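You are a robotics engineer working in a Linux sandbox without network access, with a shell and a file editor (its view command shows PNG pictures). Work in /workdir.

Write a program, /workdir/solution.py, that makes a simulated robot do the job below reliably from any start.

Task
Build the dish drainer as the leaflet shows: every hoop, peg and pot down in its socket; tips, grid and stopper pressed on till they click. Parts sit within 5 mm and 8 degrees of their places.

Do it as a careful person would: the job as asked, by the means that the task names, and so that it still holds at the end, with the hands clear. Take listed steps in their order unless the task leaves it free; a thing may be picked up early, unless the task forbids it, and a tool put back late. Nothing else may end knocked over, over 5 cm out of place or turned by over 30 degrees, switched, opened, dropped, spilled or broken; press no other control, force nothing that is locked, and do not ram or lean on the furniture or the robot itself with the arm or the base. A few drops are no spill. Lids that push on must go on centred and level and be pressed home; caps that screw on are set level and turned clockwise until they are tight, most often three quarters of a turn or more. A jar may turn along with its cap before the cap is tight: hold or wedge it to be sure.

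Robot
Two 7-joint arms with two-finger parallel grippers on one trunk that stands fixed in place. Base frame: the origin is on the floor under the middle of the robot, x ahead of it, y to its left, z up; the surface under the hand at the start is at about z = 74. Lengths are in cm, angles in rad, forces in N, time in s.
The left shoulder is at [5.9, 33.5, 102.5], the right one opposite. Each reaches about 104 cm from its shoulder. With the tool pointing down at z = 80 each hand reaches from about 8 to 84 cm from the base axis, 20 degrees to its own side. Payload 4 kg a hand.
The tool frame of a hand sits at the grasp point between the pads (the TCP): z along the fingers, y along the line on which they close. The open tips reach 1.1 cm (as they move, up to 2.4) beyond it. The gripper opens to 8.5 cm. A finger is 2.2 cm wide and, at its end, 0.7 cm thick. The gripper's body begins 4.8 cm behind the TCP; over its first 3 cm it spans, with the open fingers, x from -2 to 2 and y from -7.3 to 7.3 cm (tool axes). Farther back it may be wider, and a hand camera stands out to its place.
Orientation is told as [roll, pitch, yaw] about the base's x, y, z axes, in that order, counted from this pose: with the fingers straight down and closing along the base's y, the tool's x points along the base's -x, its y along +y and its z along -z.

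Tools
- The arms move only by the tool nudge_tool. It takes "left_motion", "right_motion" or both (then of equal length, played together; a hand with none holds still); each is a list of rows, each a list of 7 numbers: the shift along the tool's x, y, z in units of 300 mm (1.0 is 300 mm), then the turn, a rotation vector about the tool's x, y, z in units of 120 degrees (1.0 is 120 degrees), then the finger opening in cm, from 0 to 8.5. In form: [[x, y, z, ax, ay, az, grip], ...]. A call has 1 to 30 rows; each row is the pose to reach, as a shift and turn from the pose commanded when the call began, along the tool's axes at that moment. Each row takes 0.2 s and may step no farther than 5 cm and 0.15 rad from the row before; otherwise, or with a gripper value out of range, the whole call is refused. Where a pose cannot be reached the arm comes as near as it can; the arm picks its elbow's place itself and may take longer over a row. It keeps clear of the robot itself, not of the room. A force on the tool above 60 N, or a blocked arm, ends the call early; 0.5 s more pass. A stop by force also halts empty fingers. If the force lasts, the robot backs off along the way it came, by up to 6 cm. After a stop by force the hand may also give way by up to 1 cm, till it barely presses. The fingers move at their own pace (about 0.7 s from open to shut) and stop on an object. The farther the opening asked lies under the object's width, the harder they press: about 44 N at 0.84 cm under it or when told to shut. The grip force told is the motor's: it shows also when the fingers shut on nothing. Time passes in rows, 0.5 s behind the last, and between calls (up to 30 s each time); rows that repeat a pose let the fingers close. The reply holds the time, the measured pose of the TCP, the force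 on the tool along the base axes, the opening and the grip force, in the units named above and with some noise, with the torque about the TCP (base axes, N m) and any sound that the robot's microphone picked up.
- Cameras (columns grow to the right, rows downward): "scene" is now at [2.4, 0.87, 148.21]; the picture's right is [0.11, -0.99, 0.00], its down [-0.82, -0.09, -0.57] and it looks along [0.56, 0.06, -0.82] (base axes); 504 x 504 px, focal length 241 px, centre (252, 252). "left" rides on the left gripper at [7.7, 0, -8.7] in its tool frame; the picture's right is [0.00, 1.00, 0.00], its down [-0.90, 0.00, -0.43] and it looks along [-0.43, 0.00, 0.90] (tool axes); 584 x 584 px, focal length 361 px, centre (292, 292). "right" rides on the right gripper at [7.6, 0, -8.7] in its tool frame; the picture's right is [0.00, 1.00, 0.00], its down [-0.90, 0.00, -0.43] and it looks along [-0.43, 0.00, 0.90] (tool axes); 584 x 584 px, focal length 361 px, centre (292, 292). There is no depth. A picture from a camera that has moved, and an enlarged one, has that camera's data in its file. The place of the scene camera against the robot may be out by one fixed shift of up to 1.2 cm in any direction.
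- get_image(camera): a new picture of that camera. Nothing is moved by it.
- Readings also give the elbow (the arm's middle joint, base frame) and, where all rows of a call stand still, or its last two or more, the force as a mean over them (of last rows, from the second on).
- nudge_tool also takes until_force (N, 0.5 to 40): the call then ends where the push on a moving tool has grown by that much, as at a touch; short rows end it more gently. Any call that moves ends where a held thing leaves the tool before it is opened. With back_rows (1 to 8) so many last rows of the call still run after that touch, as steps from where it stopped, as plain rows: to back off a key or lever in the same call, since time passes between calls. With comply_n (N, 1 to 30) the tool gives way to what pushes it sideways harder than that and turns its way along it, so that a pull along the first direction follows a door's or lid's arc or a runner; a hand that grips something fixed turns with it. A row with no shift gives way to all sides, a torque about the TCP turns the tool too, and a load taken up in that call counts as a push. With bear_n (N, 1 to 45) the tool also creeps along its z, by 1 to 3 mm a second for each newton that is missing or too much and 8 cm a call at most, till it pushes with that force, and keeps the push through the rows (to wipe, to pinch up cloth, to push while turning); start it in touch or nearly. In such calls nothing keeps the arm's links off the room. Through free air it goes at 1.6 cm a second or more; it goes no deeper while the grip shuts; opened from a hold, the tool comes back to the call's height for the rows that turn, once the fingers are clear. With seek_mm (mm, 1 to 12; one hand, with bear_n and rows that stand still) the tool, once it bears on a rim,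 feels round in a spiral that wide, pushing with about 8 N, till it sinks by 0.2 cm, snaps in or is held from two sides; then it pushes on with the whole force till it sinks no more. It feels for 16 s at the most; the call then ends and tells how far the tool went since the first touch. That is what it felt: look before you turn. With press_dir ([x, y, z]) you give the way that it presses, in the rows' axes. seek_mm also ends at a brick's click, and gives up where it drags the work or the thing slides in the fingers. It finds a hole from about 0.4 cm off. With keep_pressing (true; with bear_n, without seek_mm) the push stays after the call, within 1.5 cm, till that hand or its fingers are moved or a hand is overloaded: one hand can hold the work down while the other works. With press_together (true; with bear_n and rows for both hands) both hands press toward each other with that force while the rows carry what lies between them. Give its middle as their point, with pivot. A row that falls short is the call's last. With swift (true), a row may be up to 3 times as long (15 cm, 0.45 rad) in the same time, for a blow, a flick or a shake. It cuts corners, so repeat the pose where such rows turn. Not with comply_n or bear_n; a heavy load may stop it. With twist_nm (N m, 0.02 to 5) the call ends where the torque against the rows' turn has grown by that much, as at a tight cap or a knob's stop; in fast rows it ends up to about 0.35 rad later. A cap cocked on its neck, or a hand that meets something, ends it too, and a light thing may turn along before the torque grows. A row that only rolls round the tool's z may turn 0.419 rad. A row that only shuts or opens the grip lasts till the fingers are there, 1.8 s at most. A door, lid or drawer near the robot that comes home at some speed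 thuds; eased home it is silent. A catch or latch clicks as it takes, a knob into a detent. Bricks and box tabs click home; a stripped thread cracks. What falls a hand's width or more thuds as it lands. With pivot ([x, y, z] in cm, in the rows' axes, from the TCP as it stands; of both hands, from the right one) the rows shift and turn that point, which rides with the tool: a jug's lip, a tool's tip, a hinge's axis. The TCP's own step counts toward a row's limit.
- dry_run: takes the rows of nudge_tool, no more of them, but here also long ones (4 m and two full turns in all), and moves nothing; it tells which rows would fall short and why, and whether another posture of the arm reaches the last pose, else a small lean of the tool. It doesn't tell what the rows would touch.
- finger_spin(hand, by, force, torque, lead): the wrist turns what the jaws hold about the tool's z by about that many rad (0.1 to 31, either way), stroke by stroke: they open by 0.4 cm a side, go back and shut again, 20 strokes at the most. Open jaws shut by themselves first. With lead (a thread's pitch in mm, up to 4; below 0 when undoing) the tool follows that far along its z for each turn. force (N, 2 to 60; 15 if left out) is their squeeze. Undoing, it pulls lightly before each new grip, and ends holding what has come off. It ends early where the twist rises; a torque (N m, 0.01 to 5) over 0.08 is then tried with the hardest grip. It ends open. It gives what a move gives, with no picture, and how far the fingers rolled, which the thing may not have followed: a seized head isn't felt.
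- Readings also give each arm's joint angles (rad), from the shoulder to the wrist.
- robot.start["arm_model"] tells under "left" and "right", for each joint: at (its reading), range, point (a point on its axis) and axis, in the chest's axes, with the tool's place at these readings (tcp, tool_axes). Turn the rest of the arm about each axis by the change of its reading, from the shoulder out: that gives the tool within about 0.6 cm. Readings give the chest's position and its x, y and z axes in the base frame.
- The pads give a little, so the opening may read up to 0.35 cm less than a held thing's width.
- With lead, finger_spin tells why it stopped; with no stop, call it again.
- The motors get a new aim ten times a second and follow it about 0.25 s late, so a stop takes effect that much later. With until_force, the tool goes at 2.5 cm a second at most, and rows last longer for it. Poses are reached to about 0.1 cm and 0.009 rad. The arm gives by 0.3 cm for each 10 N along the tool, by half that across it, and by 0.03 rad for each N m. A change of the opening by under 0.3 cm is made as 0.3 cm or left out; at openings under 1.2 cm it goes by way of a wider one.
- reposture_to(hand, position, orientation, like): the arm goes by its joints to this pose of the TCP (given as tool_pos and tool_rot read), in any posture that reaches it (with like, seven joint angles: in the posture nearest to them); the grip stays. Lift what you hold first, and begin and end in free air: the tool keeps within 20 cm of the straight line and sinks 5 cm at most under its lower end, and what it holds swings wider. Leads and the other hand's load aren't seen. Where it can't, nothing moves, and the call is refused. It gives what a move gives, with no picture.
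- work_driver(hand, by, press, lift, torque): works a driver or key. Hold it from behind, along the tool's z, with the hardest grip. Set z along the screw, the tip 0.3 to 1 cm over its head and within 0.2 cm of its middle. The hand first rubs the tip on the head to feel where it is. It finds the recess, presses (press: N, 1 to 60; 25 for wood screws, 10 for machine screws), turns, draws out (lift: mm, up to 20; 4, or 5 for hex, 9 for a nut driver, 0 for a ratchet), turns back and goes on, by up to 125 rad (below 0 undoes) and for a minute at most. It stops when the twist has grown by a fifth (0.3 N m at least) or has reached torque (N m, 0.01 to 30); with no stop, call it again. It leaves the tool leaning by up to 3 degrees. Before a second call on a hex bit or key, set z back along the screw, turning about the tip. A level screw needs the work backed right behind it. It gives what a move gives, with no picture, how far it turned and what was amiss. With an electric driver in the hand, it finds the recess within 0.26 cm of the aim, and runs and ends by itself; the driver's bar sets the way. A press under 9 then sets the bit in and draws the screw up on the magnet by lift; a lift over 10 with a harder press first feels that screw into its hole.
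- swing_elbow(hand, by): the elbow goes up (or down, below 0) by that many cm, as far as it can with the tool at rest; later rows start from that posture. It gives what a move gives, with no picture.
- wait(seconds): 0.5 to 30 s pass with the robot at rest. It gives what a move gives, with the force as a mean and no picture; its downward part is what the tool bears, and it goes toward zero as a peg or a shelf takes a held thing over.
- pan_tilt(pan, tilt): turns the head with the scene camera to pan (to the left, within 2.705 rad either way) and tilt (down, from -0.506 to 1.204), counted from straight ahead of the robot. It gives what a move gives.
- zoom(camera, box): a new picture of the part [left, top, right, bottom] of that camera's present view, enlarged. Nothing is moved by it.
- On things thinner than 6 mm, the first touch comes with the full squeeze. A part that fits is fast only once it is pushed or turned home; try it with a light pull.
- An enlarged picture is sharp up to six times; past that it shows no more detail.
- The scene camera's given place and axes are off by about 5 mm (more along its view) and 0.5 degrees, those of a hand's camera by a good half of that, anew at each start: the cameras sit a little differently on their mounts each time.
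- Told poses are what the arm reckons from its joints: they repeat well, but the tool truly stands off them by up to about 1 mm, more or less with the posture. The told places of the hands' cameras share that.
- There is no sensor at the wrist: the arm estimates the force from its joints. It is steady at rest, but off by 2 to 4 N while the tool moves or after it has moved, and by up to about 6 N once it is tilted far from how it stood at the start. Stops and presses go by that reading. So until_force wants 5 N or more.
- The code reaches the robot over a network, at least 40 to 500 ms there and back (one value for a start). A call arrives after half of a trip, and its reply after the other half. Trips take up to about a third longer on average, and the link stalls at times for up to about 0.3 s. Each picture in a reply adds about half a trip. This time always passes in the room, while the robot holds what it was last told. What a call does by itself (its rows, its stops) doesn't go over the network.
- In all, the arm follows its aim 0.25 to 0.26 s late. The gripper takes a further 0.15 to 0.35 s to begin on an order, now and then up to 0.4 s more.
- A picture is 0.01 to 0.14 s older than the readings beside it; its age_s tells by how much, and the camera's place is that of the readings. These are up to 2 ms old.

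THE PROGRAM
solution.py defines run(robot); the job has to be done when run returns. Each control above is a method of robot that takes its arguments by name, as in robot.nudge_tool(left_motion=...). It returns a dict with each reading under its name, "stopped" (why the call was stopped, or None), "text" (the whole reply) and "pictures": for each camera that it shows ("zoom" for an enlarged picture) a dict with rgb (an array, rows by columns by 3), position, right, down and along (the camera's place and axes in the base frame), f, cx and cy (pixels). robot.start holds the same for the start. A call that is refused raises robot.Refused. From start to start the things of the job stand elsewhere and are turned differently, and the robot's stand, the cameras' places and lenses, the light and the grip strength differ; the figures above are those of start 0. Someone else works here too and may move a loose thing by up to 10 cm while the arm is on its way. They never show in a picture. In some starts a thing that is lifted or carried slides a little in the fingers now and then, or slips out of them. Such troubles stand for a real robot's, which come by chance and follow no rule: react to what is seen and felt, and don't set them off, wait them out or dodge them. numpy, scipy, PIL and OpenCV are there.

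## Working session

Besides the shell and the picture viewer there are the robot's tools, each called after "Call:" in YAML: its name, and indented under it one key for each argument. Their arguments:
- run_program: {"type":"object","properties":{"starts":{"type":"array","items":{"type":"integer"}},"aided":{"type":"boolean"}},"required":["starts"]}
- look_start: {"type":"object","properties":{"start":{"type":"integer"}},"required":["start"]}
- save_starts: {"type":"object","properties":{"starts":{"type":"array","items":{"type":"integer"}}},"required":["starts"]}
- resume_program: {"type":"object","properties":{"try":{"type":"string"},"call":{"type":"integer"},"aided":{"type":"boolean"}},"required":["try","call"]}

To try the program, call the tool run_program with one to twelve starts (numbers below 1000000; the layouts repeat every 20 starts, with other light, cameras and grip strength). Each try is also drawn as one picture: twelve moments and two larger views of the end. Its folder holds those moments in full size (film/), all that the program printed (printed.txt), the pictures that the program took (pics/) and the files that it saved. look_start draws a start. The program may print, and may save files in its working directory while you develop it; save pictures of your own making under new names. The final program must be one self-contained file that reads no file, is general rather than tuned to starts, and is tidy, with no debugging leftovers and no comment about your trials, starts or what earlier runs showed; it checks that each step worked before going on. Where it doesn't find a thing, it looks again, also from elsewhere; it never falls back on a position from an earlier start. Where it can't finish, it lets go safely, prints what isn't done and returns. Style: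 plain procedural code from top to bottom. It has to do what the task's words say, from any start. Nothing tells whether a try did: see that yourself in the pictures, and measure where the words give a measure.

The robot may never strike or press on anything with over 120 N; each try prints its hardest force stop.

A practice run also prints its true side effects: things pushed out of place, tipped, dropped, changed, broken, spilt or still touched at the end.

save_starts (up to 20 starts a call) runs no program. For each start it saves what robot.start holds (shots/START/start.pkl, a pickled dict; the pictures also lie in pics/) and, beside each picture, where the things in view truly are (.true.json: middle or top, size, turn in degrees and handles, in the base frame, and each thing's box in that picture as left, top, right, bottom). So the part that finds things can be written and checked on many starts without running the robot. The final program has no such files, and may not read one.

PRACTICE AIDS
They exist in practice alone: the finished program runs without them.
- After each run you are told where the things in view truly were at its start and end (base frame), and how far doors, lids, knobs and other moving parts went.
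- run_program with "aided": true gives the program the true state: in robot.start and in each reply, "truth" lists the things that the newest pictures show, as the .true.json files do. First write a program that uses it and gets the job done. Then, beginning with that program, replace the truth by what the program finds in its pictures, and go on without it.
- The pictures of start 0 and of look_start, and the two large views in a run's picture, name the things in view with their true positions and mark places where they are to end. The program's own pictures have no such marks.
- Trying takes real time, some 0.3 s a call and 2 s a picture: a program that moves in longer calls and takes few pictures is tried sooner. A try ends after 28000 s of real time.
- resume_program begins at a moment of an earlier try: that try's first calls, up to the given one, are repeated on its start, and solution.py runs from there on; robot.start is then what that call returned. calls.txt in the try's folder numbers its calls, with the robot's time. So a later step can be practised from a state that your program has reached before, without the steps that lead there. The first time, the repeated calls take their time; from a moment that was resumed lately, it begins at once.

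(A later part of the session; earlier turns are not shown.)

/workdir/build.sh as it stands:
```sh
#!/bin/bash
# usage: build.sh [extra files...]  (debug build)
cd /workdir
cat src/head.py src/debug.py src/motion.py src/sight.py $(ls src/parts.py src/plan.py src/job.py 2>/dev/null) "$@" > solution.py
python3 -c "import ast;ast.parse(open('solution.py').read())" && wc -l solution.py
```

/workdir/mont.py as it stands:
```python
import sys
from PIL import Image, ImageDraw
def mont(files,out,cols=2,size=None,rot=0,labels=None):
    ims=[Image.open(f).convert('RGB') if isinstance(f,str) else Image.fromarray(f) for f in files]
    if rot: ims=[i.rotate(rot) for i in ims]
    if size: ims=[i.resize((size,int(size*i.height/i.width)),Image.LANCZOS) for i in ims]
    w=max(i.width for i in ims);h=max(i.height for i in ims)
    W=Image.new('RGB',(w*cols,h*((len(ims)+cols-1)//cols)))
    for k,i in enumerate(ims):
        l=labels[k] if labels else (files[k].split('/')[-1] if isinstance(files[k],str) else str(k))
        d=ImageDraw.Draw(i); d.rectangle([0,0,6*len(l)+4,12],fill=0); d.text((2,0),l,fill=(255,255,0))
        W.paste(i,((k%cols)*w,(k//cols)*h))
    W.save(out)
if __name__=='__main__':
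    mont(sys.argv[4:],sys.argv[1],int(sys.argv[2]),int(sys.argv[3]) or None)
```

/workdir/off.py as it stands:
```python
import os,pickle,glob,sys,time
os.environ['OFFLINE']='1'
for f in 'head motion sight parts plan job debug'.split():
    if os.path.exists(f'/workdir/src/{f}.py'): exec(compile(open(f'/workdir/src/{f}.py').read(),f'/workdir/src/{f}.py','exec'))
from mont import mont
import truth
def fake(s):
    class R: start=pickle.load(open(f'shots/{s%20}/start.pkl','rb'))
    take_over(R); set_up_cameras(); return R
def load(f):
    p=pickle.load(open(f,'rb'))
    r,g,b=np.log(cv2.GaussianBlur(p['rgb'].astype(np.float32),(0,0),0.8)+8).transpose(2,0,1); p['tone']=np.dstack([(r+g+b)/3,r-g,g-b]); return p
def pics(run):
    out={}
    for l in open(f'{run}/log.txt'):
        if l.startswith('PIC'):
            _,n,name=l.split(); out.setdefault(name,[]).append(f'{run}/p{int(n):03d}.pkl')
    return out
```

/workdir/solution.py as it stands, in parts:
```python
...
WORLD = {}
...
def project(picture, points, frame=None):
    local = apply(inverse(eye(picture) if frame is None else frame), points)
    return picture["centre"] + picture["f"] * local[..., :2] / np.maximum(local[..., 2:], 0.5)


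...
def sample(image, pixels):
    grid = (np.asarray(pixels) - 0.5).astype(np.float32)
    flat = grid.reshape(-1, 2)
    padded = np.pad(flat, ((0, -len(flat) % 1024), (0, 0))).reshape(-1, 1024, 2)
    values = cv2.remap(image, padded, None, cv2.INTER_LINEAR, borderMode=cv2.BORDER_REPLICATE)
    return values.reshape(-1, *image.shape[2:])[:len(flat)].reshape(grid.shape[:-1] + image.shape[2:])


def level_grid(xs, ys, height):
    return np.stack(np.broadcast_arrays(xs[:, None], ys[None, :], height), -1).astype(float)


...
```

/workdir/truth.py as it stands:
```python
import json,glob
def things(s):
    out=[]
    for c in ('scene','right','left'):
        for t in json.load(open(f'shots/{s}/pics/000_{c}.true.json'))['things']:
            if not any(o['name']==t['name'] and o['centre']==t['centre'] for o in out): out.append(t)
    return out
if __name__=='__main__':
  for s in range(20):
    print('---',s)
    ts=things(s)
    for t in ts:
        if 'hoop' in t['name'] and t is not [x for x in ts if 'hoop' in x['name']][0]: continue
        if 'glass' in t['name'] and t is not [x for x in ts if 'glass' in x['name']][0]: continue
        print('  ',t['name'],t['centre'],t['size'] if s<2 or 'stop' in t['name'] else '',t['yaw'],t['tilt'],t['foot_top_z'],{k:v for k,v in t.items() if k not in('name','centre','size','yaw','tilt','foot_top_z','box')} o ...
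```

Call:
run_program:
  starts: [20,24,25,26,27,28,29,30,31,32,33,34]
  aided: true

```text
start 20: the program ran to its end; ended at 87 s after 65 calls; force stops 0; side effects: none; picture: runs/008_start20/film.png
truly, at the start (base frame, cm): drainer base middle [50.9, 11.0, 75.3], turned -89.0 degrees; tall hoop middle [42.8, 49.5, 80.6], turned -90.0 degrees; tall hoop middle [57.8, 49.6, 80.6], turned -90.0 degrees; tall hoop middle [42.9, 42.0, 80.6], turned -90.0 degrees; low hoop middle [57.9, 42.1, 78.9], turned -90.0 degrees; low hoop middle [42.9, 34.5, 78.9], turned -90.0 degrees; low hoop middle [57.9, 34.6, 78.9], turned -90.0 degrees; glass peg middle [37.8, -24.8, 80.2], turned -92.0 degrees; glass peg middle [44.0, -25.1, 80.2], turned -92.0 degrees; glass peg middle [50.2, -25.3, 80.2], turned -92.0 degrees; cutlery pot middle [71.5, -33.3, 76.7], turned -102.0 degrees; brush pot middle [53.6, -15.4, 78.1], turned 29.0 degrees; peg tip middle [62.3, -14.1, 75.7], turned -178.0 degrees; peg tip middle [37.3, -16.4, 75.7], turned -103.0 degrees; peg tip middle [33.7, -32.0, 75.7], turned -97.0 degrees; cutlery grid middle [31.4, -37.5, 75.0], turned 90.0 degrees
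truly, at the end (base frame, cm): drainer base middle [50.9, 11.0, 75.3], turned -89.0 degrees; tall hoop middle [42.8, 49.5, 80.6], turned -90.0 degrees; tall hoop middle [57.8, 49.6, 80.6], turned -90.0 degrees; tall hoop middle [42.9, 42.0, 80.6], turned -90.0 degrees; low hoop middle [57.9, 42.1, 78.9], turned -90.0 degrees; low hoop middle [42.9, 34.5, 78.9], turned -90.0 degrees; low hoop middle [57.9, 34.6, 78.9], turned -90.0 degrees; glass peg middle [37.8, -24.8, 80.2], turned -92.0 degrees; glass peg middle [44.0, -25.1, 80.2], turned -92.0 degrees; glass peg middle [50.2, -25.3, 80.2], turned -92.0 degrees; cutlery pot middle [71.5, -33.3, 76.7], turned -102.0 degrees; brush pot middle [53.6, -15.4, 78.1], turned 29.0 degrees; peg tip middle [37.3, -16.4, 75.7], turned -103.0 degrees; peg tip middle [33.7, -32.0, 75.7], turned -97.0 degrees; cutlery grid middle [31.4, -37.5, 75.0], turned 90.0 degrees; drain stopper middle [31.2, -21.8, 75.3], turned -125.0 degrees

start 24: the program ran to its end; ended at 99 s after 65 calls; force stops 0; side effects: none; picture: runs/008_start24/film.png
truly, at the start (base frame, cm): drainer base middle [40.1, 7.9, 75.3], turned -82.0 degrees; tall hoop middle [31.3, 48.4, 80.6], turned -92.0 degrees; tall hoop middle [46.3, 47.8, 80.6], turned -92.0 degrees; tall hoop middle [31.0, 40.9, 80.6], turned -92.0 degrees; low hoop middle [46.0, 40.3, 78.9], turned -92.0 degrees; low hoop middle [30.7, 33.4, 78.9], turned -92.0 degrees; low hoop middle [45.7, 32.8, 78.9], turned -92.0 degrees; glass peg middle [27.8, -27.2, 80.2], turned -85.0 degrees; glass peg middle [34.0, -26.7, 80.2], turned -85.0 degrees; glass peg middle [40.1, -26.2, 80.2], turned -85.0 degrees; cutlery pot middle [52.3, -36.9, 79.7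], turned 50.0 degrees; brush pot middle [53.8, -21.2, 78.1], turned 83.0 degrees; peg tip middle [42.3, -21.8, 75.7], turned -34.0 degrees; peg tip middle [37.3, -22.1, 75.7], turned 158.0 degrees; peg tip middle [31.9, -15.0, 75.7], turned -60.0 degrees; cutlery grid middle [41.4, -34.1, 75.4], turned -85.0 degrees
truly, at the end (base frame, cm): drainer base middle [40.1, 7.9, 75.3], turned -82.0 degrees; tall hoop middle [31.3, 48.4, 80.6], turned -92.0 degrees; tall hoop middle [46.3, 47.8, 80.6], turned -92.0 degrees; tall hoop middle [31.0, 40.9, 80.6], turned -92.0 degrees; low hoop middle [46.0, 40.3, 78.9], turned -92.0 degrees; low hoop middle [30.7, 33.4, 78.9], turned -92.0 degrees; low hoop middle [45.7, 32.8, 78.9], turned -92.0 degrees; glass peg middle [27.8, -27.2, 80.2], turned -85.0 degrees; glass peg middle [34.0, -26.7, 80.2], turned -85.0 degrees; glass peg middle [40.1, -26.2, 80.2], turned -85.0 degrees; cutlery pot middle [52.3, -36.9, 79.7], turned 50.0 degrees; brush pot middle [53.8, -21.2, 78.1], turned 83.0 degrees; peg tip middle [42.3, -21.8, 75.7], turned -34.0 degrees; peg tip middle [37.3, -22.1, 75.7], turned 158.0 degrees; peg tip middle [31.9, -15.0, 75.7], turned -60.0 degrees; cutlery grid middle [41.4, -34.1, 75.4], turned -85.0 degrees

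start 25: the program ran to its end; ended at 102 s after 65 calls; force stops 0; side effects: none; picture: runs/008_start25/film.png
truly, at the start (base frame, cm): drainer base middle [61.7, 9.1, 75.3], turned -96.0 degrees; tall hoop middle [51.0, 49.4, 80.6], turned -89.0 degrees; tall hoop middle [66.0, 49.7, 80.6], turned -89.0 degrees; tall hoop middle [51.1, 41.9, 80.6], turned -89.0 degrees; low hoop middle [66.1, 42.2, 78.9], turned -89.0 degrees; low hoop middle [51.3, 34.4, 78.9], turned -89.0 degrees; low hoop middle [66.3, 34.7, 78.9], turned -89.0 degrees; glass peg middle [46.7, -24.7, 80.2], turned -87.0 degrees; glass peg middle [52.8, -24.4, 80.2], turned -87.0 degrees; glass peg middle [59.0, -24.0, 80.2], turned -87.0 degrees; cutlery pot middle [69.9, -34.0, 79.7], turned 142.0 degrees; brush pot middle [66.0, -17.3, 78.1], turned 115.0 degrees; peg tip middle [47.6, -12.9, 75.7], turned 84.0 degrees; peg tip middle [44.2, -17.8, 75.7], turned -120.0 degrees; peg tip middle [76.6, -13.1, 74.9], turned 98.0 degrees; cutlery grid middle [56.0, -37.2, 75.2], turned -111.0 degrees
truly, at the end (base frame, cm): drainer base middle [61.7, 9.1, 75.3], turned -96.0 degrees; tall hoop middle [51.0, 49.4, 80.6], turned -89.0 degrees; tall hoop middle [66.0, 49.7, 80.6], turned -89.0 degrees; tall hoop middle [51.1, 41.9, 80.6], turned -89.0 degrees; low hoop middle [66.1, 42.2, 78.9], turned -89.0 degrees; low hoop middle [51.3, 34.4, 78.9], turned -89.0 degrees; low hoop middle [66.3, 34.7, 78.9], turned -89.0 degrees; glass peg middle [46.7, -24.7, 80.2], turned -87.0 degrees; glass peg middle [52.8, -24.4, 80.2], turned -87.0 degrees; glass peg middle [59.0, -24.0, 80.2], turned -87.0 degrees; cutlery pot middle [69.9, -34.0, 79.7], turned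 142.0 degrees; brush pot middle [66.0, -17.3, 78.1], turned 115.0 degrees; peg tip middle [76.6, -13.1, 74.9], turned 98.0 degrees; cutlery grid middle [56.0, -37.2, 75.2], turned -111.0 degrees; drain stopper middle [55.1, -16.6, 76.1], turned 77.0 degrees; drying board middle [58.1, -24.1, 75.2], turned -87.0 degrees

start 26: the program ran to its end; ended at 79 s after 65 calls; force stops 0; side effects: none; picture: runs/008_start26/film.png
truly, at the start (base frame, cm): drainer base middle [48.1, 7.4, 75.3], turned 2.0 degrees; tall hoop middle [42.3, 43.4, 80.6], turned -89.0 degrees; tall hoop middle [57.3, 43.5, 80.6], turned -89.0 degrees; tall hoop middle [42.3, 35.9, 80.6], turned -89.0 degrees; low hoop middle [57.3, 36.0, 78.9], turned -89.0 degrees; low hoop middle [42.4, 28.4, 78.9], turned -89.0 degrees; low hoop middle [57.4, 28.5, 78.9], turned -89.0 degrees; glass peg middle [37.4, -25.8, 80.2], turned -87.0 degrees; glass peg middle [43.6, -25.5, 80.2], turned -87.0 degrees; glass peg middle [49.8, -25.1, 80.2], turned -87.0 degrees; cutlery pot middle [56.2, -32.9, 79.7], turned -170.0 degrees; brush pot middle [58.5, -14.0, 78.1], turned 162.0 degrees; peg tip middle [39.1, -29.1, 75.7], turned 3.0 degrees; peg tip middle [35.6, -35.1, 75.7], turned -42.0 degrees; peg tip middle [47.3, -14.9, 75.7], turned 64.0 degrees; cutlery grid middle [46.9, -37.8, 75.3], turned 3.0 degrees
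truly, at the end (base frame, cm): drainer base middle [48.1, 7.4, 75.3], turned 2.0 degrees; tall hoop middle [42.3, 43.4, 80.6], turned -89.0 degrees; tall hoop middle [57.3, 43.5, 80.6], turned -89.0 degrees; tall hoop middle [42.3, 35.9, 80.6], turned -89.0 degrees; low hoop middle [57.3, 36.0, 78.9], turned -89.0 degrees; low hoop middle [42.4, 28.4, 78.9], turned -89.0 degrees; low hoop middle [57.4, 28.5, 78.9], turned -89.0 degrees; glass peg middle [37.4, -25.8, 80.2], turned -87.0 degrees; glass peg middle [43.6, -25.5, 80.2], turned -87.0 degrees; glass peg middle [49.8, -25.1, 80.2], turned -87.0 degrees; cutlery pot middle [56.2, -32.9, 79.7], turned -170.0 degrees; brush pot middle [58.5, -14.0, 78.1], turned 162.0 degrees; peg tip middle [39.1, -29.1, 75.7], turned 3.0 degrees; peg tip middle [35.6, -35.1, 75.7], turned -42.0 degrees; peg tip middle [47.3, -14.9, 75.7], turned 64.0 degrees; cutlery grid middle [46.9, -37.8, 75.3], turned 3.0 degrees

start 27: the program ran to its end; ended at 81 s after 65 calls; force stops 0; side effects: none; picture: runs/008_start27/film.png
truly, at the start (base frame, cm): drainer base middle [57.7, 2.7, 75.3], turned -88.0 degrees; tall hoop middle [50.9, 42.1, 80.6], turned -88.0 degrees; tall hoop middle [65.9, 42.7, 80.6], turned -88.0 degrees; tall hoop middle [51.3, 34.6, 80.6], turned -88.0 degrees; low hoop middle [66.2, 35.2, 78.9], turned -88.0 degrees; low hoop middle [51.6, 27.1, 78.9], turned -88.0 degrees; low hoop middle [66.6, 27.7, 78.9], turned -88.0 degrees; glass peg middle [46.6, -30.0, 80.2], turned -90.0 degrees; glass peg middle [52.8, -30.1, 80.2], turned -90.0 degrees; glass peg middle [59.0, -30.1, 80.2], turned -90.0 degrees; cutlery pot middle [42.7, -37.3, 79.7], turned -78.0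 degrees; brush pot middle [65.0, -25.7, 78.1], turned 143.0 degrees; peg tip middle [68.3, -41.4, 75.7], turned 155.0 degrees; peg tip middle [73.8, -19.8, 75.7], turned -91.0 degrees; peg tip middle [77.9, -24.9, 74.9], turned -124.0 degrees; cutlery grid middle [58.4, -39.4, 75.4], turned -49.0 degrees
truly, at the end (base frame, cm): drainer base middle [57.7, 2.7, 75.3], turned -88.0 degrees; tall hoop middle [50.9, 42.1, 80.6], turned -88.0 degrees; tall hoop middle [65.9, 42.7, 80.6], turned -88.0 degrees; tall hoop middle [51.3, 34.6, 80.6], turned -88.0 degrees; low hoop middle [66.2, 35.2, 78.9], turned -88.0 degrees; low hoop middle [51.6, 27.1, 78.9], turned -88.0 degrees; low hoop middle [66.6, 27.7, 78.9], turned -88.0 degrees; glass peg middle [46.6, -30.0, 80.2], turned -90.0 degrees; glass peg middle [52.8, -30.1, 80.2], turned -90.0 degrees; glass peg middle [59.0, -30.1, 80.2], turned -90.0 degrees; cutlery pot middle [42.7, -37.3, 79.7], turned -78.0 degrees; brush pot middle [65.0, -25.7, 78.1], turned 143.0 degrees; peg tip middle [68.3, -41.4, 75.7], turned 155.0 degrees; peg tip middle [73.8, -19.8, 75.7], turned -91.0 degrees; peg tip middle [77.9, -24.9, 74.9], turned -124.0 degrees; cutlery grid middle [58.4, -39.4, 75.4], turned -49.0 degrees

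start 28: the program ran to its end; ended at 104 s after 65 calls; force stops 0; side effects: none; picture: runs/008_start28/film.png
truly, at the start (base frame, cm): drainer base middle [48.4, 5.0, 75.3], turned -89.0 degrees; tall hoop middle [41.4, 47.0, 80.6], turned -94.0 degrees; tall hoop middle [56.3, 46.0, 80.6], turned -94.0 degrees; tall hoop middle [40.8, 39.6, 80.6], turned -94.0 degrees; low hoop middle [55.8, 38.5, 78.9], turned -94.0 degrees; low hoop middle [40.3, 32.1, 78.9], turned -94.0 degrees; low hoop middle [55.3, 31.0, 78.9], turned -94.0 degrees; glass peg middle [38.0, -27.2, 80.2], turned -86.0 degrees; glass peg middle [44.2, -26.9, 80.2], turned -86.0 degrees; glass peg middle [50.4, -26.5, 80.2], turned -86.0 degrees; cutlery pot middle [64.9, -24.5, 79.7], turned -43.0 degrees; brush pot middle [40.0, -37.8, 78.1], turned 65.0 degrees; peg tip middle [57.9, -20.1, 75.7], turned -101.0 degrees; peg tip middle [59.3, -16.1, 75.7], turned -66.0 degrees; peg tip middle [40.6, -31.4, 75.7], turned -133.0 degrees; cutlery grid middle [57.8, -37.6, 75.4], turned -58.0 degrees
truly, at the end (base frame, cm): drainer base middle [48.4, 5.0, 75.3], turned -89.0 degrees; tall hoop middle [41.4, 47.0, 80.6], turned -94.0 degrees; tall hoop middle [56.3, 46.0, 80.6], turned -94.0 degrees; tall hoop middle [40.8, 39.6, 80.6], turned -94.0 degrees; low hoop middle [55.8, 38.5, 78.9], turned -94.0 degrees; low hoop middle [40.3, 32.1, 78.9], turned -94.0 degrees; low hoop middle [55.3, 31.0, 78.9], turned -94.0 degrees; glass peg middle [38.0, -27.2, 80.2], turned -86.0 degrees; glass peg middle [44.2, -26.9, 80.2], turned -86.0 degrees; glass peg middle [50.4, -26.5, 80.2], turned -86.0 degrees; cutlery pot middle [64.9, -24.5, 79.7], turned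 -43.0 degrees; brush pot middle [40.0, -37.8, 78.1], turned 65.0 degrees; peg tip middle [57.9, -20.1, 75.7], turned -101.0 degrees; peg tip middle [59.3, -16.1, 75.7], turned -66.0 degrees; peg tip middle [40.6, -31.4, 75.7], turned -133.0 degrees; cutlery grid middle [57.8, -37.6, 75.4], turned -58.0 degrees

start 29: the program ran to its end; ended at 85 s after 65 calls; force stops 0; side effects: none; picture: runs/008_start29/film.png
truly, at the start (base frame, cm): drainer base middle [42.5, 14.6, 75.3], turned -90.0 degrees; tall hoop middle [30.1, 52.8, 80.6], turned -87.0 degrees; tall hoop middle [45.1, 53.5, 80.6], turned -87.0 degrees; tall hoop middle [30.5, 45.3, 80.6], turned -87.0 degrees; low hoop middle [45.5, 46.1, 78.9], turned -87.0 degrees; low hoop middle [30.9, 37.8, 78.9], turned -87.0 degrees; low hoop middle [45.8, 38.6, 78.9], turned -87.0 degrees; glass peg middle [27.7, -20.3, 80.2], turned -89.0 degrees; glass peg middle [33.9, -20.1, 80.2], turned -89.0 degrees; glass peg middle [40.1, -20.0, 80.2], turned -89.0 degrees; cutlery pot middle [61.9, -20.1, 76.7], turned -89.0 degrees; brush pot middle [28.8, -11.3, 78.1], turned -57.0 degrees; peg tip middle [28.9, -31.4, 75.7], turned -65.0 degrees; peg tip middle [47.0, -3.8, 75.0], turned 90.0 degrees; peg tip middle [44.2, -17.3, 75.7], turned 149.0 degrees; cutlery grid middle [37.1, -27.6, 75.4], turned -82.0 degrees
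truly, at the end (base frame, cm): drainer base middle [42.5, 14.6, 75.3], turned -90.0 degrees; tall hoop middle [30.1, 52.8, 80.6], turned -87.0 degrees; tall hoop middle [45.1, 53.5, 80.6], turned -87.0 degrees; tall hoop middle [30.5, 45.3, 80.6], turned -87.0 degrees; low hoop middle [45.5, 46.1, 78.9], turned -87.0 degrees; low hoop middle [30.9, 37.8, 78.9], turned -87.0 degrees; low hoop middle [45.8, 38.6, 78.9], turned -87.0 degrees; glass peg middle [27.7, -20.3, 80.2], turned -89.0 degrees; glass peg middle [33.9, -20.1, 80.2], turned -89.0 degrees; glass peg middle [40.1, -20.0, 80.2], turned -89.0 degrees; cutlery pot middle [61.9, -20.1, 76.7], turned -89.0 degrees; brush pot middle [28.8, -11.3, 78.1], turned -57.0 degrees; peg tip middle [28.9, -31.4, 75.7], turned -65.0 degrees; peg tip middle [47.0, -3.8, 75.0], turned 90.0 degrees; peg tip middle [44.2, -17.3, 75.7], turned 149.0 degrees; cutlery grid middle [37.1, -27.6, 75.4], turned -82.0 degrees

start 30: the program ran to its end; ended at 83 s after 65 calls; force stops 0; side effects: none; picture: runs/008_start30/film.png
truly, at the start (base frame, cm): drainer base middle [52.8, -1.7, 75.3], turned -90.0 degrees; tall hoop middle [46.0, 36.0, 80.6], turned -90.0 degrees; tall hoop middle [61.0, 36.0, 80.6], turned -90.0 degrees; tall hoop middle [46.0, 28.5, 80.6], turned -90.0 degrees; low hoop middle [61.0, 28.5, 78.9], turned -90.0 degrees; low hoop middle [46.0, 21.0, 78.9], turned -90.0 degrees; low hoop middle [61.0, 21.0, 78.9], turned -90.0 degrees; glass peg middle [42.0, -34.5, 80.2], turned -90.0 degrees; glass peg middle [48.2, -34.5, 80.2], turned -90.0 degrees; glass peg middle [54.4, -34.5, 80.2], turned -90.0 degrees; cutlery pot middle [71.8, -38.7, 79.3], turned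 -101.0 degrees; brush pot middle [67.7, -30.1, 78.1], turned -54.0 degrees; peg tip middle [58.5, -30.2, 75.7], turned -163.0 degrees; peg tip middle [56.9, -22.9, 75.7], turned 2.0 degrees; peg tip middle [51.2, -19.3, 74.9], turned -164.0 degrees; cutlery grid middle [53.6, -44.8, 75.4], turned -164.0 degrees
truly, at the end (base frame, cm): drainer base middle [52.8, -1.7, 75.3], turned -90.0 degrees; tall hoop middle [46.0, 36.0, 80.6], turned -90.0 degrees; tall hoop middle [61.0, 36.0, 80.6], turned -90.0 degrees; tall hoop middle [46.0, 28.5, 80.6], turned -90.0 degrees; low hoop middle [61.0, 28.5, 78.9], turned -90.0 degrees; low hoop middle [46.0, 21.0, 78.9], turned -90.0 degrees; low hoop middle [61.0, 21.0, 78.9], turned -90.0 degrees; glass peg middle [42.0, -34.5, 80.2], turned -90.0 degrees; glass peg middle [48.2, -34.5, 80.2], turned -90.0 degrees; glass peg middle [54.4, -34.5, 80.2], turned -90.0 degrees; cutlery pot middle [71.8, -38.7, 79.3], turned -101.0 degrees; brush pot middle [67.7, -30.1, 78.1], turned -54.0 degrees; peg tip middle [58.5, -30.2, 75.7], turned -163.0 degrees; peg tip middle [56.9, -22.9, 75.7], turned 2.0 degrees; peg tip middle [51.2, -19.3, 74.9], turned -164.0 degrees; cutlery grid middle [53.6, -44.8, 75.4], turned -164.0 degrees

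start 31: the program ran to its end; ended at 101 s after 65 calls; force stops 0; side effects: none; picture: runs/008_start31/film.png
truly, at the start (base frame, cm): drainer base middle [42.9, 2.1, 75.3], turned -91.0 degrees; tall hoop middle [31.6, 42.8, 80.6], turned -94.0 degrees; tall hoop middle [46.5, 41.7, 80.6], turned -94.0 degrees; tall hoop middle [31.0, 35.3, 80.6], turned -94.0 degrees; low hoop middle [45.9, 34.2, 78.9], turned -94.0 degrees; low hoop middle [30.4, 27.8, 78.9], turned -94.0 degrees; low hoop middle [45.4, 26.7, 78.9], turned -94.0 degrees; glass peg middle [27.0, -29.5, 80.2], turned -90.0 degrees; glass peg middle [33.2, -29.5, 80.2], turned -90.0 degrees; glass peg middle [39.4, -29.5, 80.2], turned -90.0 degrees; cutlery pot middle [47.7, -31.4, 79.7], turned -93.0 degrees; brush pot middle [53.3, -22.0, 78.1], turned 81.0 degrees; peg tip middle [41.3, -18.2, 75.7], turned 179.0 degrees; peg tip middle [38.6, -34.8, 75.7], turned 154.0 degrees; peg tip middle [50.3, -42.4, 75.3], turned 133.0 degrees; cutlery grid middle [29.8, -38.1, 75.4], turned -78.0 degrees
truly, at the end (base frame, cm): drainer base middle [42.9, 2.1, 75.3], turned -91.0 degrees; tall hoop middle [31.6, 42.8, 80.6], turned -94.0 degrees; tall hoop middle [46.5, 41.7, 80.6], turned -94.0 degrees; tall hoop middle [31.0, 35.3, 80.6], turned -94.0 degrees; low hoop middle [45.9, 34.2, 78.9], turned -94.0 degrees; low hoop middle [30.4, 27.8, 78.9], turned -94.0 degrees; low hoop middle [45.4, 26.7, 78.9], turned -94.0 degrees; glass peg middle [27.0, -29.5, 80.2], turned -90.0 degrees; glass peg middle [33.2, -29.5, 80.2], turned -90.0 degrees; glass peg middle [39.4, -29.5, 80.2], turned -90.0 degrees; cutlery pot middle [47.7, -31.4, 79.7], turned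 -93.0 degrees; brush pot middle [53.3, -22.0, 78.1], turned 81.0 degrees; peg tip middle [41.3, -18.2, 75.7], turned 179.0 degrees; peg tip middle [50.3, -42.4, 75.3], turned 133.0 degrees; cutlery grid middle [29.8, -38.1, 75.4], turned -78.0 degrees; drain stopper middle [55.8, -28.4, 75.3], turned -110.0 degrees

start 32: the program ran to its end; ended at 104 s after 65 calls; force stops 0; side effects: none; picture: runs/008_start32/film.png
truly, at the start (base frame, cm): drainer base middle [52.6, 2.3, 75.3], turned -93.0 degrees; tall hoop middle [40.6, 42.7, 80.6], turned -89.0 degrees; tall hoop middle [55.6, 42.9, 80.6], turned -89.0 degrees; tall hoop middle [40.7, 35.2, 80.6], turned -89.0 degrees; low hoop middle [55.7, 35.4, 78.9], turned -89.0 degrees; low hoop middle [40.8, 27.7, 78.9], turned -89.0 degrees; low hoop middle [55.8, 27.9, 78.9], turned -89.0 degrees; glass peg middle [37.0, -29.5, 80.2], turned -90.0 degrees; glass peg middle [43.2, -29.5, 80.2], turned -90.0 degrees; glass peg middle [49.4, -29.5, 80.2], turned -90.0 degrees; cutlery pot middle [66.7, -35.5, 79.3], turned -104.0 degrees; brush pot middle [31.0, -27.6, 77.8], turned -97.0 degrees; peg tip middle [62.7, -41.4, 75.7], turned -92.0 degrees; peg tip middle [29.0, -36.8, 75.0], turned 51.0 degrees; peg tip middle [44.4, -19.9, 75.7], turned 115.0 degrees; cutlery grid middle [55.5, -35.7, 75.4], turned 107.0 degrees
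truly, at the end (base frame, cm): drainer base middle [52.6, 2.3, 75.3], turned -93.0 degrees; tall hoop middle [40.6, 42.7, 80.6], turned -89.0 degrees; tall hoop middle [55.6, 42.9, 80.6], turned -89.0 degrees; tall hoop middle [40.7, 35.2, 80.6], turned -89.0 degrees; low hoop middle [55.7, 35.4, 78.9], turned -89.0 degrees; low hoop middle [40.8, 27.7, 78.9], turned -89.0 degrees; low hoop middle [55.8, 27.9, 78.9], turned -89.0 degrees; glass peg middle [37.0, -29.5, 80.2], turned -90.0 degrees; glass peg middle [43.2, -29.5, 80.2], turned -90.0 degrees; glass peg middle [49.4, -29.5, 80.2], turned -90.0 degrees; cutlery pot middle [66.7, -35.5, 79.3], turned -104.0 degrees; brush pot middle [31.0, -27.6, 77.8], turned -97.0 degrees; peg tip middle [62.7, -41.4, 75.7], turned -92.0 degrees; peg tip middle [29.0, -36.8, 75.0], turned 51.0 degrees; peg tip middle [44.4, -19.9, 75.7], turned 115.0 degrees; cutlery grid middle [55.5, -35.7, 75.4], turned 107.0 degrees

start 33: the program ran to its end; ended at 99 s after 65 calls; force stops 0; side effects: none; picture: runs/008_start33/film.png
truly, at the start (base frame, cm): drainer base middle [57.6, 10.3, 75.3], turned -91.0 degrees; tall hoop middle [45.2, 50.1, 80.6], turned -84.0 degrees; tall hoop middle [60.1, 51.7, 80.6], turned -84.0 degrees; tall hoop middle [46.1, 42.6, 80.6], turned -84.0 degrees; low hoop middle [61.0, 44.3, 78.9], turned -84.0 degrees; low hoop middle [46.9, 35.2, 78.9], turned -84.0 degrees; low hoop middle [61.8, 36.8, 78.9], turned -84.0 degrees; glass peg middle [40.7, -26.1, 80.2], turned -87.0 degrees; glass peg middle [46.9, -25.8, 80.2], turned -87.0 degrees; glass peg middle [53.1, -25.5, 80.2], turned -87.0 degrees; cutlery pot middle [65.6, -29.7, 79.7], turned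 160.0 degrees; brush pot middle [69.6, -21.0, 77.8], turned 124.0 degrees; peg tip middle [39.5, -10.3, 74.9], turned -7.0 degrees; peg tip middle [37.9, -20.8, 75.7], turned 68.0 degrees; peg tip middle [37.2, -32.8, 75.7], turned 35.0 degrees; cutlery grid middle [50.6, -36.9, 75.4], turned -158.0 degrees
truly, at the end (base frame, cm): drainer base middle [57.6, 10.3, 75.3], turned -91.0 degrees; tall hoop middle [45.2, 50.1, 80.6], turned -84.0 degrees; tall hoop middle [60.1, 51.7, 80.6], turned -84.0 degrees; tall hoop middle [46.1, 42.6, 80.6], turned -84.0 degrees; low hoop middle [61.0, 44.3, 78.9], turned -84.0 degrees; low hoop middle [46.9, 35.2, 78.9], turned -84.0 degrees; low hoop middle [61.8, 36.8, 78.9], turned -84.0 degrees; glass peg middle [40.7, -26.1, 80.2], turned -87.0 degrees; glass peg middle [46.9, -25.8, 80.2], turned -87.0 degrees; glass peg middle [53.1, -25.5, 80.2], turned -87.0 degrees; cutlery pot middle [65.6, -29.7, 79.7], turned 160.0 degrees; brush pot middle [69.6, -21.0, 77.8], turned 124.0 degrees; peg tip middle [39.5, -10.3, 74.9], turned -7.0 degrees; peg tip middle [37.9, -20.8, 75.7], turned 68.0 degrees; peg tip middle [37.2, -32.8, 75.7], turned 35.0 degrees; cutlery grid middle [50.6, -36.9, 75.4], turned -158.0 degrees

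start 34: the program ran to its end; ended at 92 s after 65 calls; force stops 0; side effects: none; picture: runs/008_start34/film.png
truly, at the start (base frame, cm): drainer base middle [43.9, 12.9, 75.3], turned -91.0 degrees; tall hoop middle [37.2, 52.4, 80.6], turned -93.0 degrees; tall hoop middle [52.2, 51.5, 80.6], turned -93.0 degrees; tall hoop middle [36.7, 44.9, 80.6], turned -93.0 degrees; low hoop middle [51.7, 44.0, 78.9], turned -93.0 degrees; low hoop middle [36.3, 37.4, 78.9], turned -93.0 degrees; low hoop middle [51.3, 36.5, 78.9], turned -93.0 degrees; glass peg middle [32.0, -19.5, 80.2], turned -90.0 degrees; glass peg middle [38.2, -19.5, 80.2], turned -90.0 degrees; glass peg middle [44.4, -19.5, 80.2], turned -90.0 degrees; cutlery pot middle [61.6, -25.9, 79.3], turned 72.0 degrees; brush pot middle [58.2, -12.4, 78.1], turned 70.0 degrees; peg tip middle [26.4, -30.1, 75.3], turned 84.0 degrees; peg tip middle [28.4, -7.8, 75.7], turned -157.0 degrees; peg tip middle [52.9, -4.8, 75.0], turned 41.0 degrees; cutlery grid middle [43.0, -32.2, 75.2], turned -54.0 degrees
truly, at the end (base frame, cm): drainer base middle [43.9, 12.9, 75.3], turned -91.0 degrees; tall hoop middle [37.2, 52.4, 80.6], turned -93.0 degrees; tall hoop middle [52.2, 51.5, 80.6], turned -93.0 degrees; tall hoop middle [36.7, 44.9, 80.6], turned -93.0 degrees; low hoop middle [51.7, 44.0, 78.9], turned -93.0 degrees; low hoop middle [36.3, 37.4, 78.9], turned -93.0 degrees; low hoop middle [51.3, 36.5, 78.9], turned -93.0 degrees; glass peg middle [32.0, -19.5, 80.2], turned -90.0 degrees; glass peg middle [38.2, -19.5, 80.2], turned -90.0 degrees; glass peg middle [44.4, -19.5, 80.2], turned -90.0 degrees; cutlery pot middle [61.6, -25.9, 79.3], turned 72.0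 degrees; brush pot middle [58.2, -12.4, 78.1], turned 70.0 degrees; peg tip middle [26.4, -30.1, 75.3], turned 84.0 degrees; peg tip middle [28.4, -7.8, 75.7], turned -157.0 degrees; cutlery grid middle [43.0, -32.2, 75.2], turned -54.0 degrees; drain stopper middle [42.7, -8.5, 76.1], turned 136.0 degrees
```

Call:
run_program:
  starts: [35,36,37,38,39]
  aided: true

```text
start 35: the program ran to its end; ended at 77 s after 65 calls; force stops 0; side effects: none; picture: runs/009_start35/film.png
truly, at the start (base frame, cm): drainer base middle [43.0, 2.2, 75.3], turned 8.0 degrees; tall hoop middle [36.8, 41.2, 80.6], turned -93.0 degrees; tall hoop middle [51.8, 40.2, 80.6], turned -93.0 degrees; tall hoop middle [36.4, 33.7, 80.6], turned -93.0 degrees; low hoop middle [51.3, 32.8, 78.9], turned -93.0 degrees; low hoop middle [35.9, 26.2, 78.9], turned -93.0 degrees; low hoop middle [50.9, 25.3, 78.9], turned -93.0 degrees; glass peg middle [32.9, -26.3, 80.2], turned -89.0 degrees; glass peg middle [39.1, -26.2, 80.2], turned -89.0 degrees; glass peg middle [45.3, -26.1, 80.2], turned -89.0 degrees; cutlery pot middle [58.4, -30.2, 79.7], turned -69.0 degrees; brush pot middle [57.0, -17.4, 78.1], turned -103.0 degrees; peg tip middle [32.0, -29.8, 75.7], turned 94.0 degrees; peg tip middle [36.1, -22.5, 75.7], turned 170.0 degrees; peg tip middle [49.9, -21.6, 75.7], turned 25.0 degrees; cutlery grid middle [46.0, -34.1, 75.4], turned -89.0 degrees
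truly, at the end (base frame, cm): drainer base middle [43.0, 2.2, 75.3], turned 8.0 degrees; tall hoop middle [36.8, 41.2, 80.6], turned -93.0 degrees; tall hoop middle [51.8, 40.2, 80.6], turned -93.0 degrees; tall hoop middle [36.4, 33.7, 80.6], turned -93.0 degrees; low hoop middle [51.3, 32.8, 78.9], turned -93.0 degrees; low hoop middle [35.9, 26.2, 78.9], turned -93.0 degrees; low hoop middle [50.9, 25.3, 78.9], turned -93.0 degrees; glass peg middle [32.9, -26.3, 80.2], turned -89.0 degrees; glass peg middle [39.1, -26.2, 80.2], turned -89.0 degrees; glass peg middle [45.3, -26.1, 80.2], turned -89.0 degrees; cutlery pot middle [58.4, -30.2, 79.7], turned -69.0 degrees; brush pot middle [57.0, -17.4, 78.1], turned -103.0 degrees; peg tip middle [32.0, -29.8, 75.7], turned 94.0 degrees; peg tip middle [36.1, -22.5, 75.7], turned 170.0 degrees; peg tip middle [49.9, -21.6, 75.7], turned 25.0 degrees; cutlery grid middle [46.0, -34.1, 75.4], turned -89.0 degrees

start 36: the program ran to its end; ended at 100 s after 69 calls; force stops 0; side effects: none; picture: runs/009_start36/film.png
truly, at the start (base frame, cm): drainer base middle [57.7, 5.5, 75.3], turned -92.0 degrees; tall hoop middle [56.0, 45.0, 80.6], turned -85.0 degrees; tall hoop middle [70.9, 46.3, 80.6], turned -85.0 degrees; tall hoop middle [56.6, 37.6, 80.6], turned -85.0 degrees; low hoop middle [71.6, 38.9, 78.9], turned -85.0 degrees; low hoop middle [57.3, 30.1, 78.9], turned -85.0 degrees; low hoop middle [72.2, 31.4, 78.9], turned -85.0 degrees; glass peg middle [45.5, -30.8, 80.2], turned -88.0 degrees; glass peg middle [51.7, -30.6, 80.2], turned -88.0 degrees; glass peg middle [57.9, -30.4, 80.2], turned -88.0 degrees; cutlery pot middle [72.2, -33.6, 79.7], turned 101.0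 degrees; brush pot middle [68.0, -24.6, 78.1], turned -88.0 degrees; peg tip middle [48.1, -20.8, 75.7], turned 74.0 degrees; peg tip middle [53.8, -40.6, 75.7], turned -42.0 degrees; peg tip middle [76.9, -41.3, 74.9], turned -144.0 degrees; cutlery grid middle [45.3, -42.2, 75.4], turned -147.0 degrees
truly, at the end (base frame, cm): drainer base middle [57.7, 5.5, 75.3], turned -92.0 degrees; tall hoop middle [56.0, 45.0, 80.6], turned -85.0 degrees; tall hoop middle [70.9, 46.3, 80.6], turned -85.0 degrees; tall hoop middle [56.6, 37.6, 80.6], turned -85.0 degrees; low hoop middle [71.6, 38.9, 78.9], turned -85.0 degrees; low hoop middle [57.3, 30.1, 78.9], turned -85.0 degrees; low hoop middle [72.2, 31.4, 78.9], turned -85.0 degrees; glass peg middle [45.5, -30.8, 80.2], turned -88.0 degrees; glass peg middle [51.7, -30.6, 80.2], turned -88.0 degrees; glass peg middle [57.9, -30.4, 80.2], turned -88.0 degrees; cutlery pot middle [72.2, -33.6, 79.7], turned 101.0 degrees; brush pot middle [68.0, -24.6, 78.1], turned -88.0 degrees; peg tip middle [48.1, -20.8, 75.7], turned 74.0 degrees; peg tip middle [53.8, -40.6, 75.7], turned -42.0 degrees; peg tip middle [76.9, -41.3, 74.9], turned -144.0 degrees; cutlery grid middle [45.3, -42.2, 75.4], turned -147.0 degrees

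start 37: the program ran to its end; ended at 91 s after 65 calls; force stops 0; side effects: none; picture: runs/009_start37/film.png
truly, at the start (base frame, cm): drainer base middle [49.6, 0.7, 75.3], turned -95.0 degrees; tall hoop middle [40.8, 43.0, 80.6], turned -89.0 degrees; tall hoop middle [55.8, 43.2, 80.6], turned -89.0 degrees; tall hoop middle [40.9, 35.5, 80.6], turned -89.0 degrees; low hoop middle [55.9, 35.7, 78.9], turned -89.0 degrees; low hoop middle [41.0, 28.0, 78.9], turned -89.0 degrees; low hoop middle [56.0, 28.2, 78.9], turned -89.0 degrees; glass peg middle [36.0, -34.3, 80.2], turned -86.0 degrees; glass peg middle [42.2, -33.9, 80.2], turned -86.0 degrees; glass peg middle [48.3, -33.5, 80.2], turned -86.0 degrees; cutlery pot middle [58.9, -26.0, 79.7], turned 64.0 degrees; brush pot middle [42.3, -27.6, 78.1], turned 9.0 degrees; peg tip middle [32.6, -25.6, 75.7], turned -66.0 degrees; peg tip middle [41.5, -18.7, 74.9], turned -37.0 degrees; peg tip middle [60.0, -33.0, 75.7], turned 81.0 degrees; cutlery grid middle [46.7, -40.3, 75.4], turned -10.0 degrees
truly, at the end (base frame, cm): drainer base middle [49.6, 0.7, 75.3], turned -95.0 degrees; tall hoop middle [40.8, 43.0, 80.6], turned -89.0 degrees; tall hoop middle [55.8, 43.2, 80.6], turned -89.0 degrees; tall hoop middle [40.9, 35.5, 80.6], turned -89.0 degrees; low hoop middle [55.9, 35.7, 78.9], turned -89.0 degrees; low hoop middle [41.0, 28.0, 78.9], turned -89.0 degrees; low hoop middle [56.0, 28.2, 78.9], turned -89.0 degrees; glass peg middle [36.0, -34.3, 80.2], turned -86.0 degrees; glass peg middle [42.2, -33.9, 80.2], turned -86.0 degrees; glass peg middle [48.3, -33.5, 80.2], turned -86.0 degrees; cutlery pot middle [58.9, -26.0, 79.7], turned 64.0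 degrees; brush pot middle [42.3, -27.6, 78.1], turned 9.0 degrees; peg tip middle [32.6, -25.6, 75.7], turned -66.0 degrees; peg tip middle [41.5, -18.7, 74.9], turned -37.0 degrees; peg tip middle [60.0, -33.0, 75.7], turned 81.0 degrees; cutlery grid middle [46.7, -40.3, 75.4], turned -10.0 degrees

start 38: the program ran to its end; ended at 96 s after 65 calls; force stops 0; side effects: none; picture: runs/009_start38/film.png
truly, at the start (base frame, cm): drainer base middle [59.4, 3.9, 75.3], turned 100.0 degrees; tall hoop middle [52.0, 45.7, 80.6], turned -92.0 degrees; tall hoop middle [67.0, 45.2, 80.6], turned -92.0 degrees; tall hoop middle [51.8, 38.2, 80.6], turned -92.0 degrees; low hoop middle [66.8, 37.7, 78.9], turned -92.0 degrees; low hoop middle [51.6, 30.7, 78.9], turned -92.0 degrees; low hoop middle [66.6, 30.2, 78.9], turned -92.0 degrees; glass peg middle [47.0, -29.5, 80.2], turned -90.0 degrees; glass peg middle [53.2, -29.5, 80.2], turned -90.0 degrees; glass peg middle [59.4, -29.5, 80.2], turned -90.0 degrees; cutlery pot middle [60.6, -37.3, 79.7], turned 171.0 degrees; brush pot middle [72.2, -24.4, 78.1], turned -90.0 degrees; peg tip middle [41.3, -20.1, 74.9], turned 53.0 degrees; peg tip middle [41.5, -35.9, 75.3], turned 17.0 degrees; peg tip middle [53.1, -26.1, 75.7], turned 165.0 degrees; cutlery grid middle [48.5, -39.0, 75.4], turned 34.0 degrees
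truly, at the end (base frame, cm): drainer base middle [59.4, 3.9, 75.3], turned 100.0 degrees; tall hoop middle [52.0, 45.7, 80.6], turned -92.0 degrees; tall hoop middle [67.0, 45.2, 80.6], turned -92.0 degrees; tall hoop middle [51.8, 38.2, 80.6], turned -92.0 degrees; low hoop middle [66.8, 37.7, 78.9], turned -92.0 degrees; low hoop middle [51.6, 30.7, 78.9], turned -92.0 degrees; low hoop middle [66.6, 30.2, 78.9], turned -92.0 degrees; glass peg middle [47.0, -29.5, 80.2], turned -90.0 degrees; glass peg middle [53.2, -29.5, 80.2], turned -90.0 degrees; glass peg middle [59.4, -29.5, 80.2], turned -90.0 degrees; cutlery pot middle [60.6, -37.3, 79.7], turned 171.0 degrees; brush pot middle [72.2, -24.4, 78.1], turned -90.0 degrees; peg tip middle [41.3, -20.1, 74.9], turned 53.0 degrees; peg tip middle [41.5, -35.9, 75.3], turned 17.0 degrees; peg tip middle [53.1, -26.1, 75.7], turned 165.0 degrees; cutlery grid middle [48.5, -39.0, 75.4], turned 34.0 degrees

start 39: the program ran to its end; ended at 85 s after 65 calls; force stops 0; side effects: none; picture: runs/009_start39/film.png
truly, at the start (base frame, cm): drainer base middle [42.8, 5.7, 75.3], turned -1.0 degrees; tall hoop middle [36.2, 46.1, 80.6], turned -94.0 degrees; tall hoop middle [51.1, 45.0, 80.6], turned -94.0 degrees; tall hoop middle [35.6, 38.6, 80.6], turned -94.0 degrees; low hoop middle [50.6, 37.5, 78.9], turned -94.0 degrees; low hoop middle [35.1, 31.1, 78.9], turned -94.0 degrees; low hoop middle [50.1, 30.0, 78.9], turned -94.0 degrees; glass peg middle [30.8, -27.3, 80.2], turned -91.0 degrees; glass peg middle [37.0, -27.4, 80.2], turned -91.0 degrees; glass peg middle [43.2, -27.6, 80.2], turned -91.0 degrees; cutlery pot middle [53.8, -36.2, 79.7], turned 37.0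 degrees; brush pot middle [35.6, -35.8, 78.1], turned 82.0 degrees; peg tip middle [47.1, -24.7, 75.7], turned 139.0 degrees; peg tip middle [51.8, -21.7, 75.7], turned -148.0 degrees; cutlery grid middle [43.6, -35.6, 75.4], turned -91.0 degrees; drain stopper middle [29.8, -31.6, 76.1], turned -92.0 degrees
truly, at the end (base frame, cm): drainer base middle [42.8, 5.7, 75.3], turned -1.0 degrees; tall hoop middle [36.2, 46.1, 80.6], turned -94.0 degrees; tall hoop middle [51.1, 45.0, 80.6], turned -94.0 degrees; tall hoop middle [35.6, 38.6, 80.6], turned -94.0 degrees; low hoop middle [50.6, 37.5, 78.9], turned -94.0 degrees; low hoop middle [35.1, 31.1, 78.9], turned -94.0 degrees; low hoop middle [50.1, 30.0, 78.9], turned -94.0 degrees; glass peg middle [30.8, -27.3, 80.2], turned -91.0 degrees; glass peg middle [37.0, -27.4, 80.2], turned -91.0 degrees; glass peg middle [43.2, -27.6, 80.2], turned -91.0 degrees; cutlery pot middle [53.8, -36.2, 79.7], turned 37.0 degrees; brush pot middle [35.6, -35.8, 78.1], turned 82.0 degrees; peg tip middle [47.1, -24.7, 75.7], turned 139.0 degrees; peg tip middle [51.8, -21.7, 75.7], turned -148.0 degrees; peg tip middle [26.5, -11.9, 74.9], turned -178.0 degrees; cutlery grid middle [43.6, -35.6, 75.4], turned -91.0 degrees
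```

```bash
cd /workdir; ls runs | tr '\n' ' '; df -h . | tail -1; du -sh runs; grep -h flip runs/00[789]*/log.txt | tr '\n' ' ' | sed 's/np.float32//g'
```

```text
002_start0 003_start0 004_start0 005_start0 006_start4 007_start21 007_start22 007_start23 008_start20 008_start24 008_start25 008_start26 008_start27 008_start28 008_start29 008_start30 008_start31 008_start32 008_start33 008_start34 009_start35 009_start36 009_start37 009_start38 009_start39 /dev/vda        252G  2.6G   79G   4% /
1.1G	runs
flip [(0.09926071), (0.47255245)] 18 flip [(0.10973514), (0.47353014)] 18 flip [(0.46239117), (0.106615014)] 18 flip [(0.08778214), (0.43954632)] 18 flip [(0.09061049), (0.44932047)] 18 flip [(0.08438912), (0.4322498)] 18 flip [(0.48186588), (0.09556453)] 18 flip [(0.09293763), (0.37839964)] 18 flip [(0.09529727), (0.47104496)] 18 flip [(0.087883316), (0.42359912)] 18 flip [(0.0937595), (0.46928537)] 18 flip [(0.09924933), (0.4728064)] 18 flip [(0.09214969), (0.44285712)] 18 flip [(0.09431186), (0.43613186)] 18 flip [(0.09192148), (0.44589356)] 18 flip [(0.42696348), (0.10657233)] 18 flip [(0.089389294), (0.43792304)] 18 flip [(0.09045206), (0.4410976)] 18 flip [(0.45140478), (0.097723395)] 18 flip [(0.48246834), (0.09239268)] 18 
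```

```bash
cd /workdir
cat >> off.py <<'E'
def survey_run(s):
    run=glob.glob(f'runs/00[789]_start{20+s}')[0]; fake(s)
    base,mount=pickle.load(open(run+'/calib.pkl','rb')); WORLD['mount']=mount; WORLD['base']=base
    P=pics(run); T=[]
    for n,fs in P.items():
        for f in fs:
            for t in pickle.load(open(f,'rb'))['truth'] or []:
                if not any(o['name']==t['name'] and np.allclose(o['centre'],t['centre'],atol=0.5) for o in T): T.append(t)
    return P,T
E
python3 - <<'E'
exec(open('off.py').read())
ims=[];labs=[]
for s in range(20):
    P,T=survey_run(s)
    st=[t for t in T if 'stopper' in t['name']]
    if st: print(s,st[0]['centre'],st[0]['tilt'],end=' | ')
    p=load(P['over_right1'][0]); c=WORLD['base'][:3,3]
    xs=c[0]+np.arange(32,-28,-0.125); ys=np.arange(2,-50,-0.125)
    ims.append(sample(p['rgb'],project(p,level_grid(xs,ys,75.5)))); labs.append(str(s))
mont(ims,'v/a.png',5,380,labels=labs)
E
```

```text
0 [31.2, -21.8, 75.3] 0 | 1 [43.8, -28.9, 76.1] 0 | 7 [75.9, -30.7, 75.3] 0 | 8 [46.3, -15.2, 76.1] 0 | 11 [55.8, -28.4, 75.3] 0 | 16 [65.4, -38.5, 76.1] 0 | 
```

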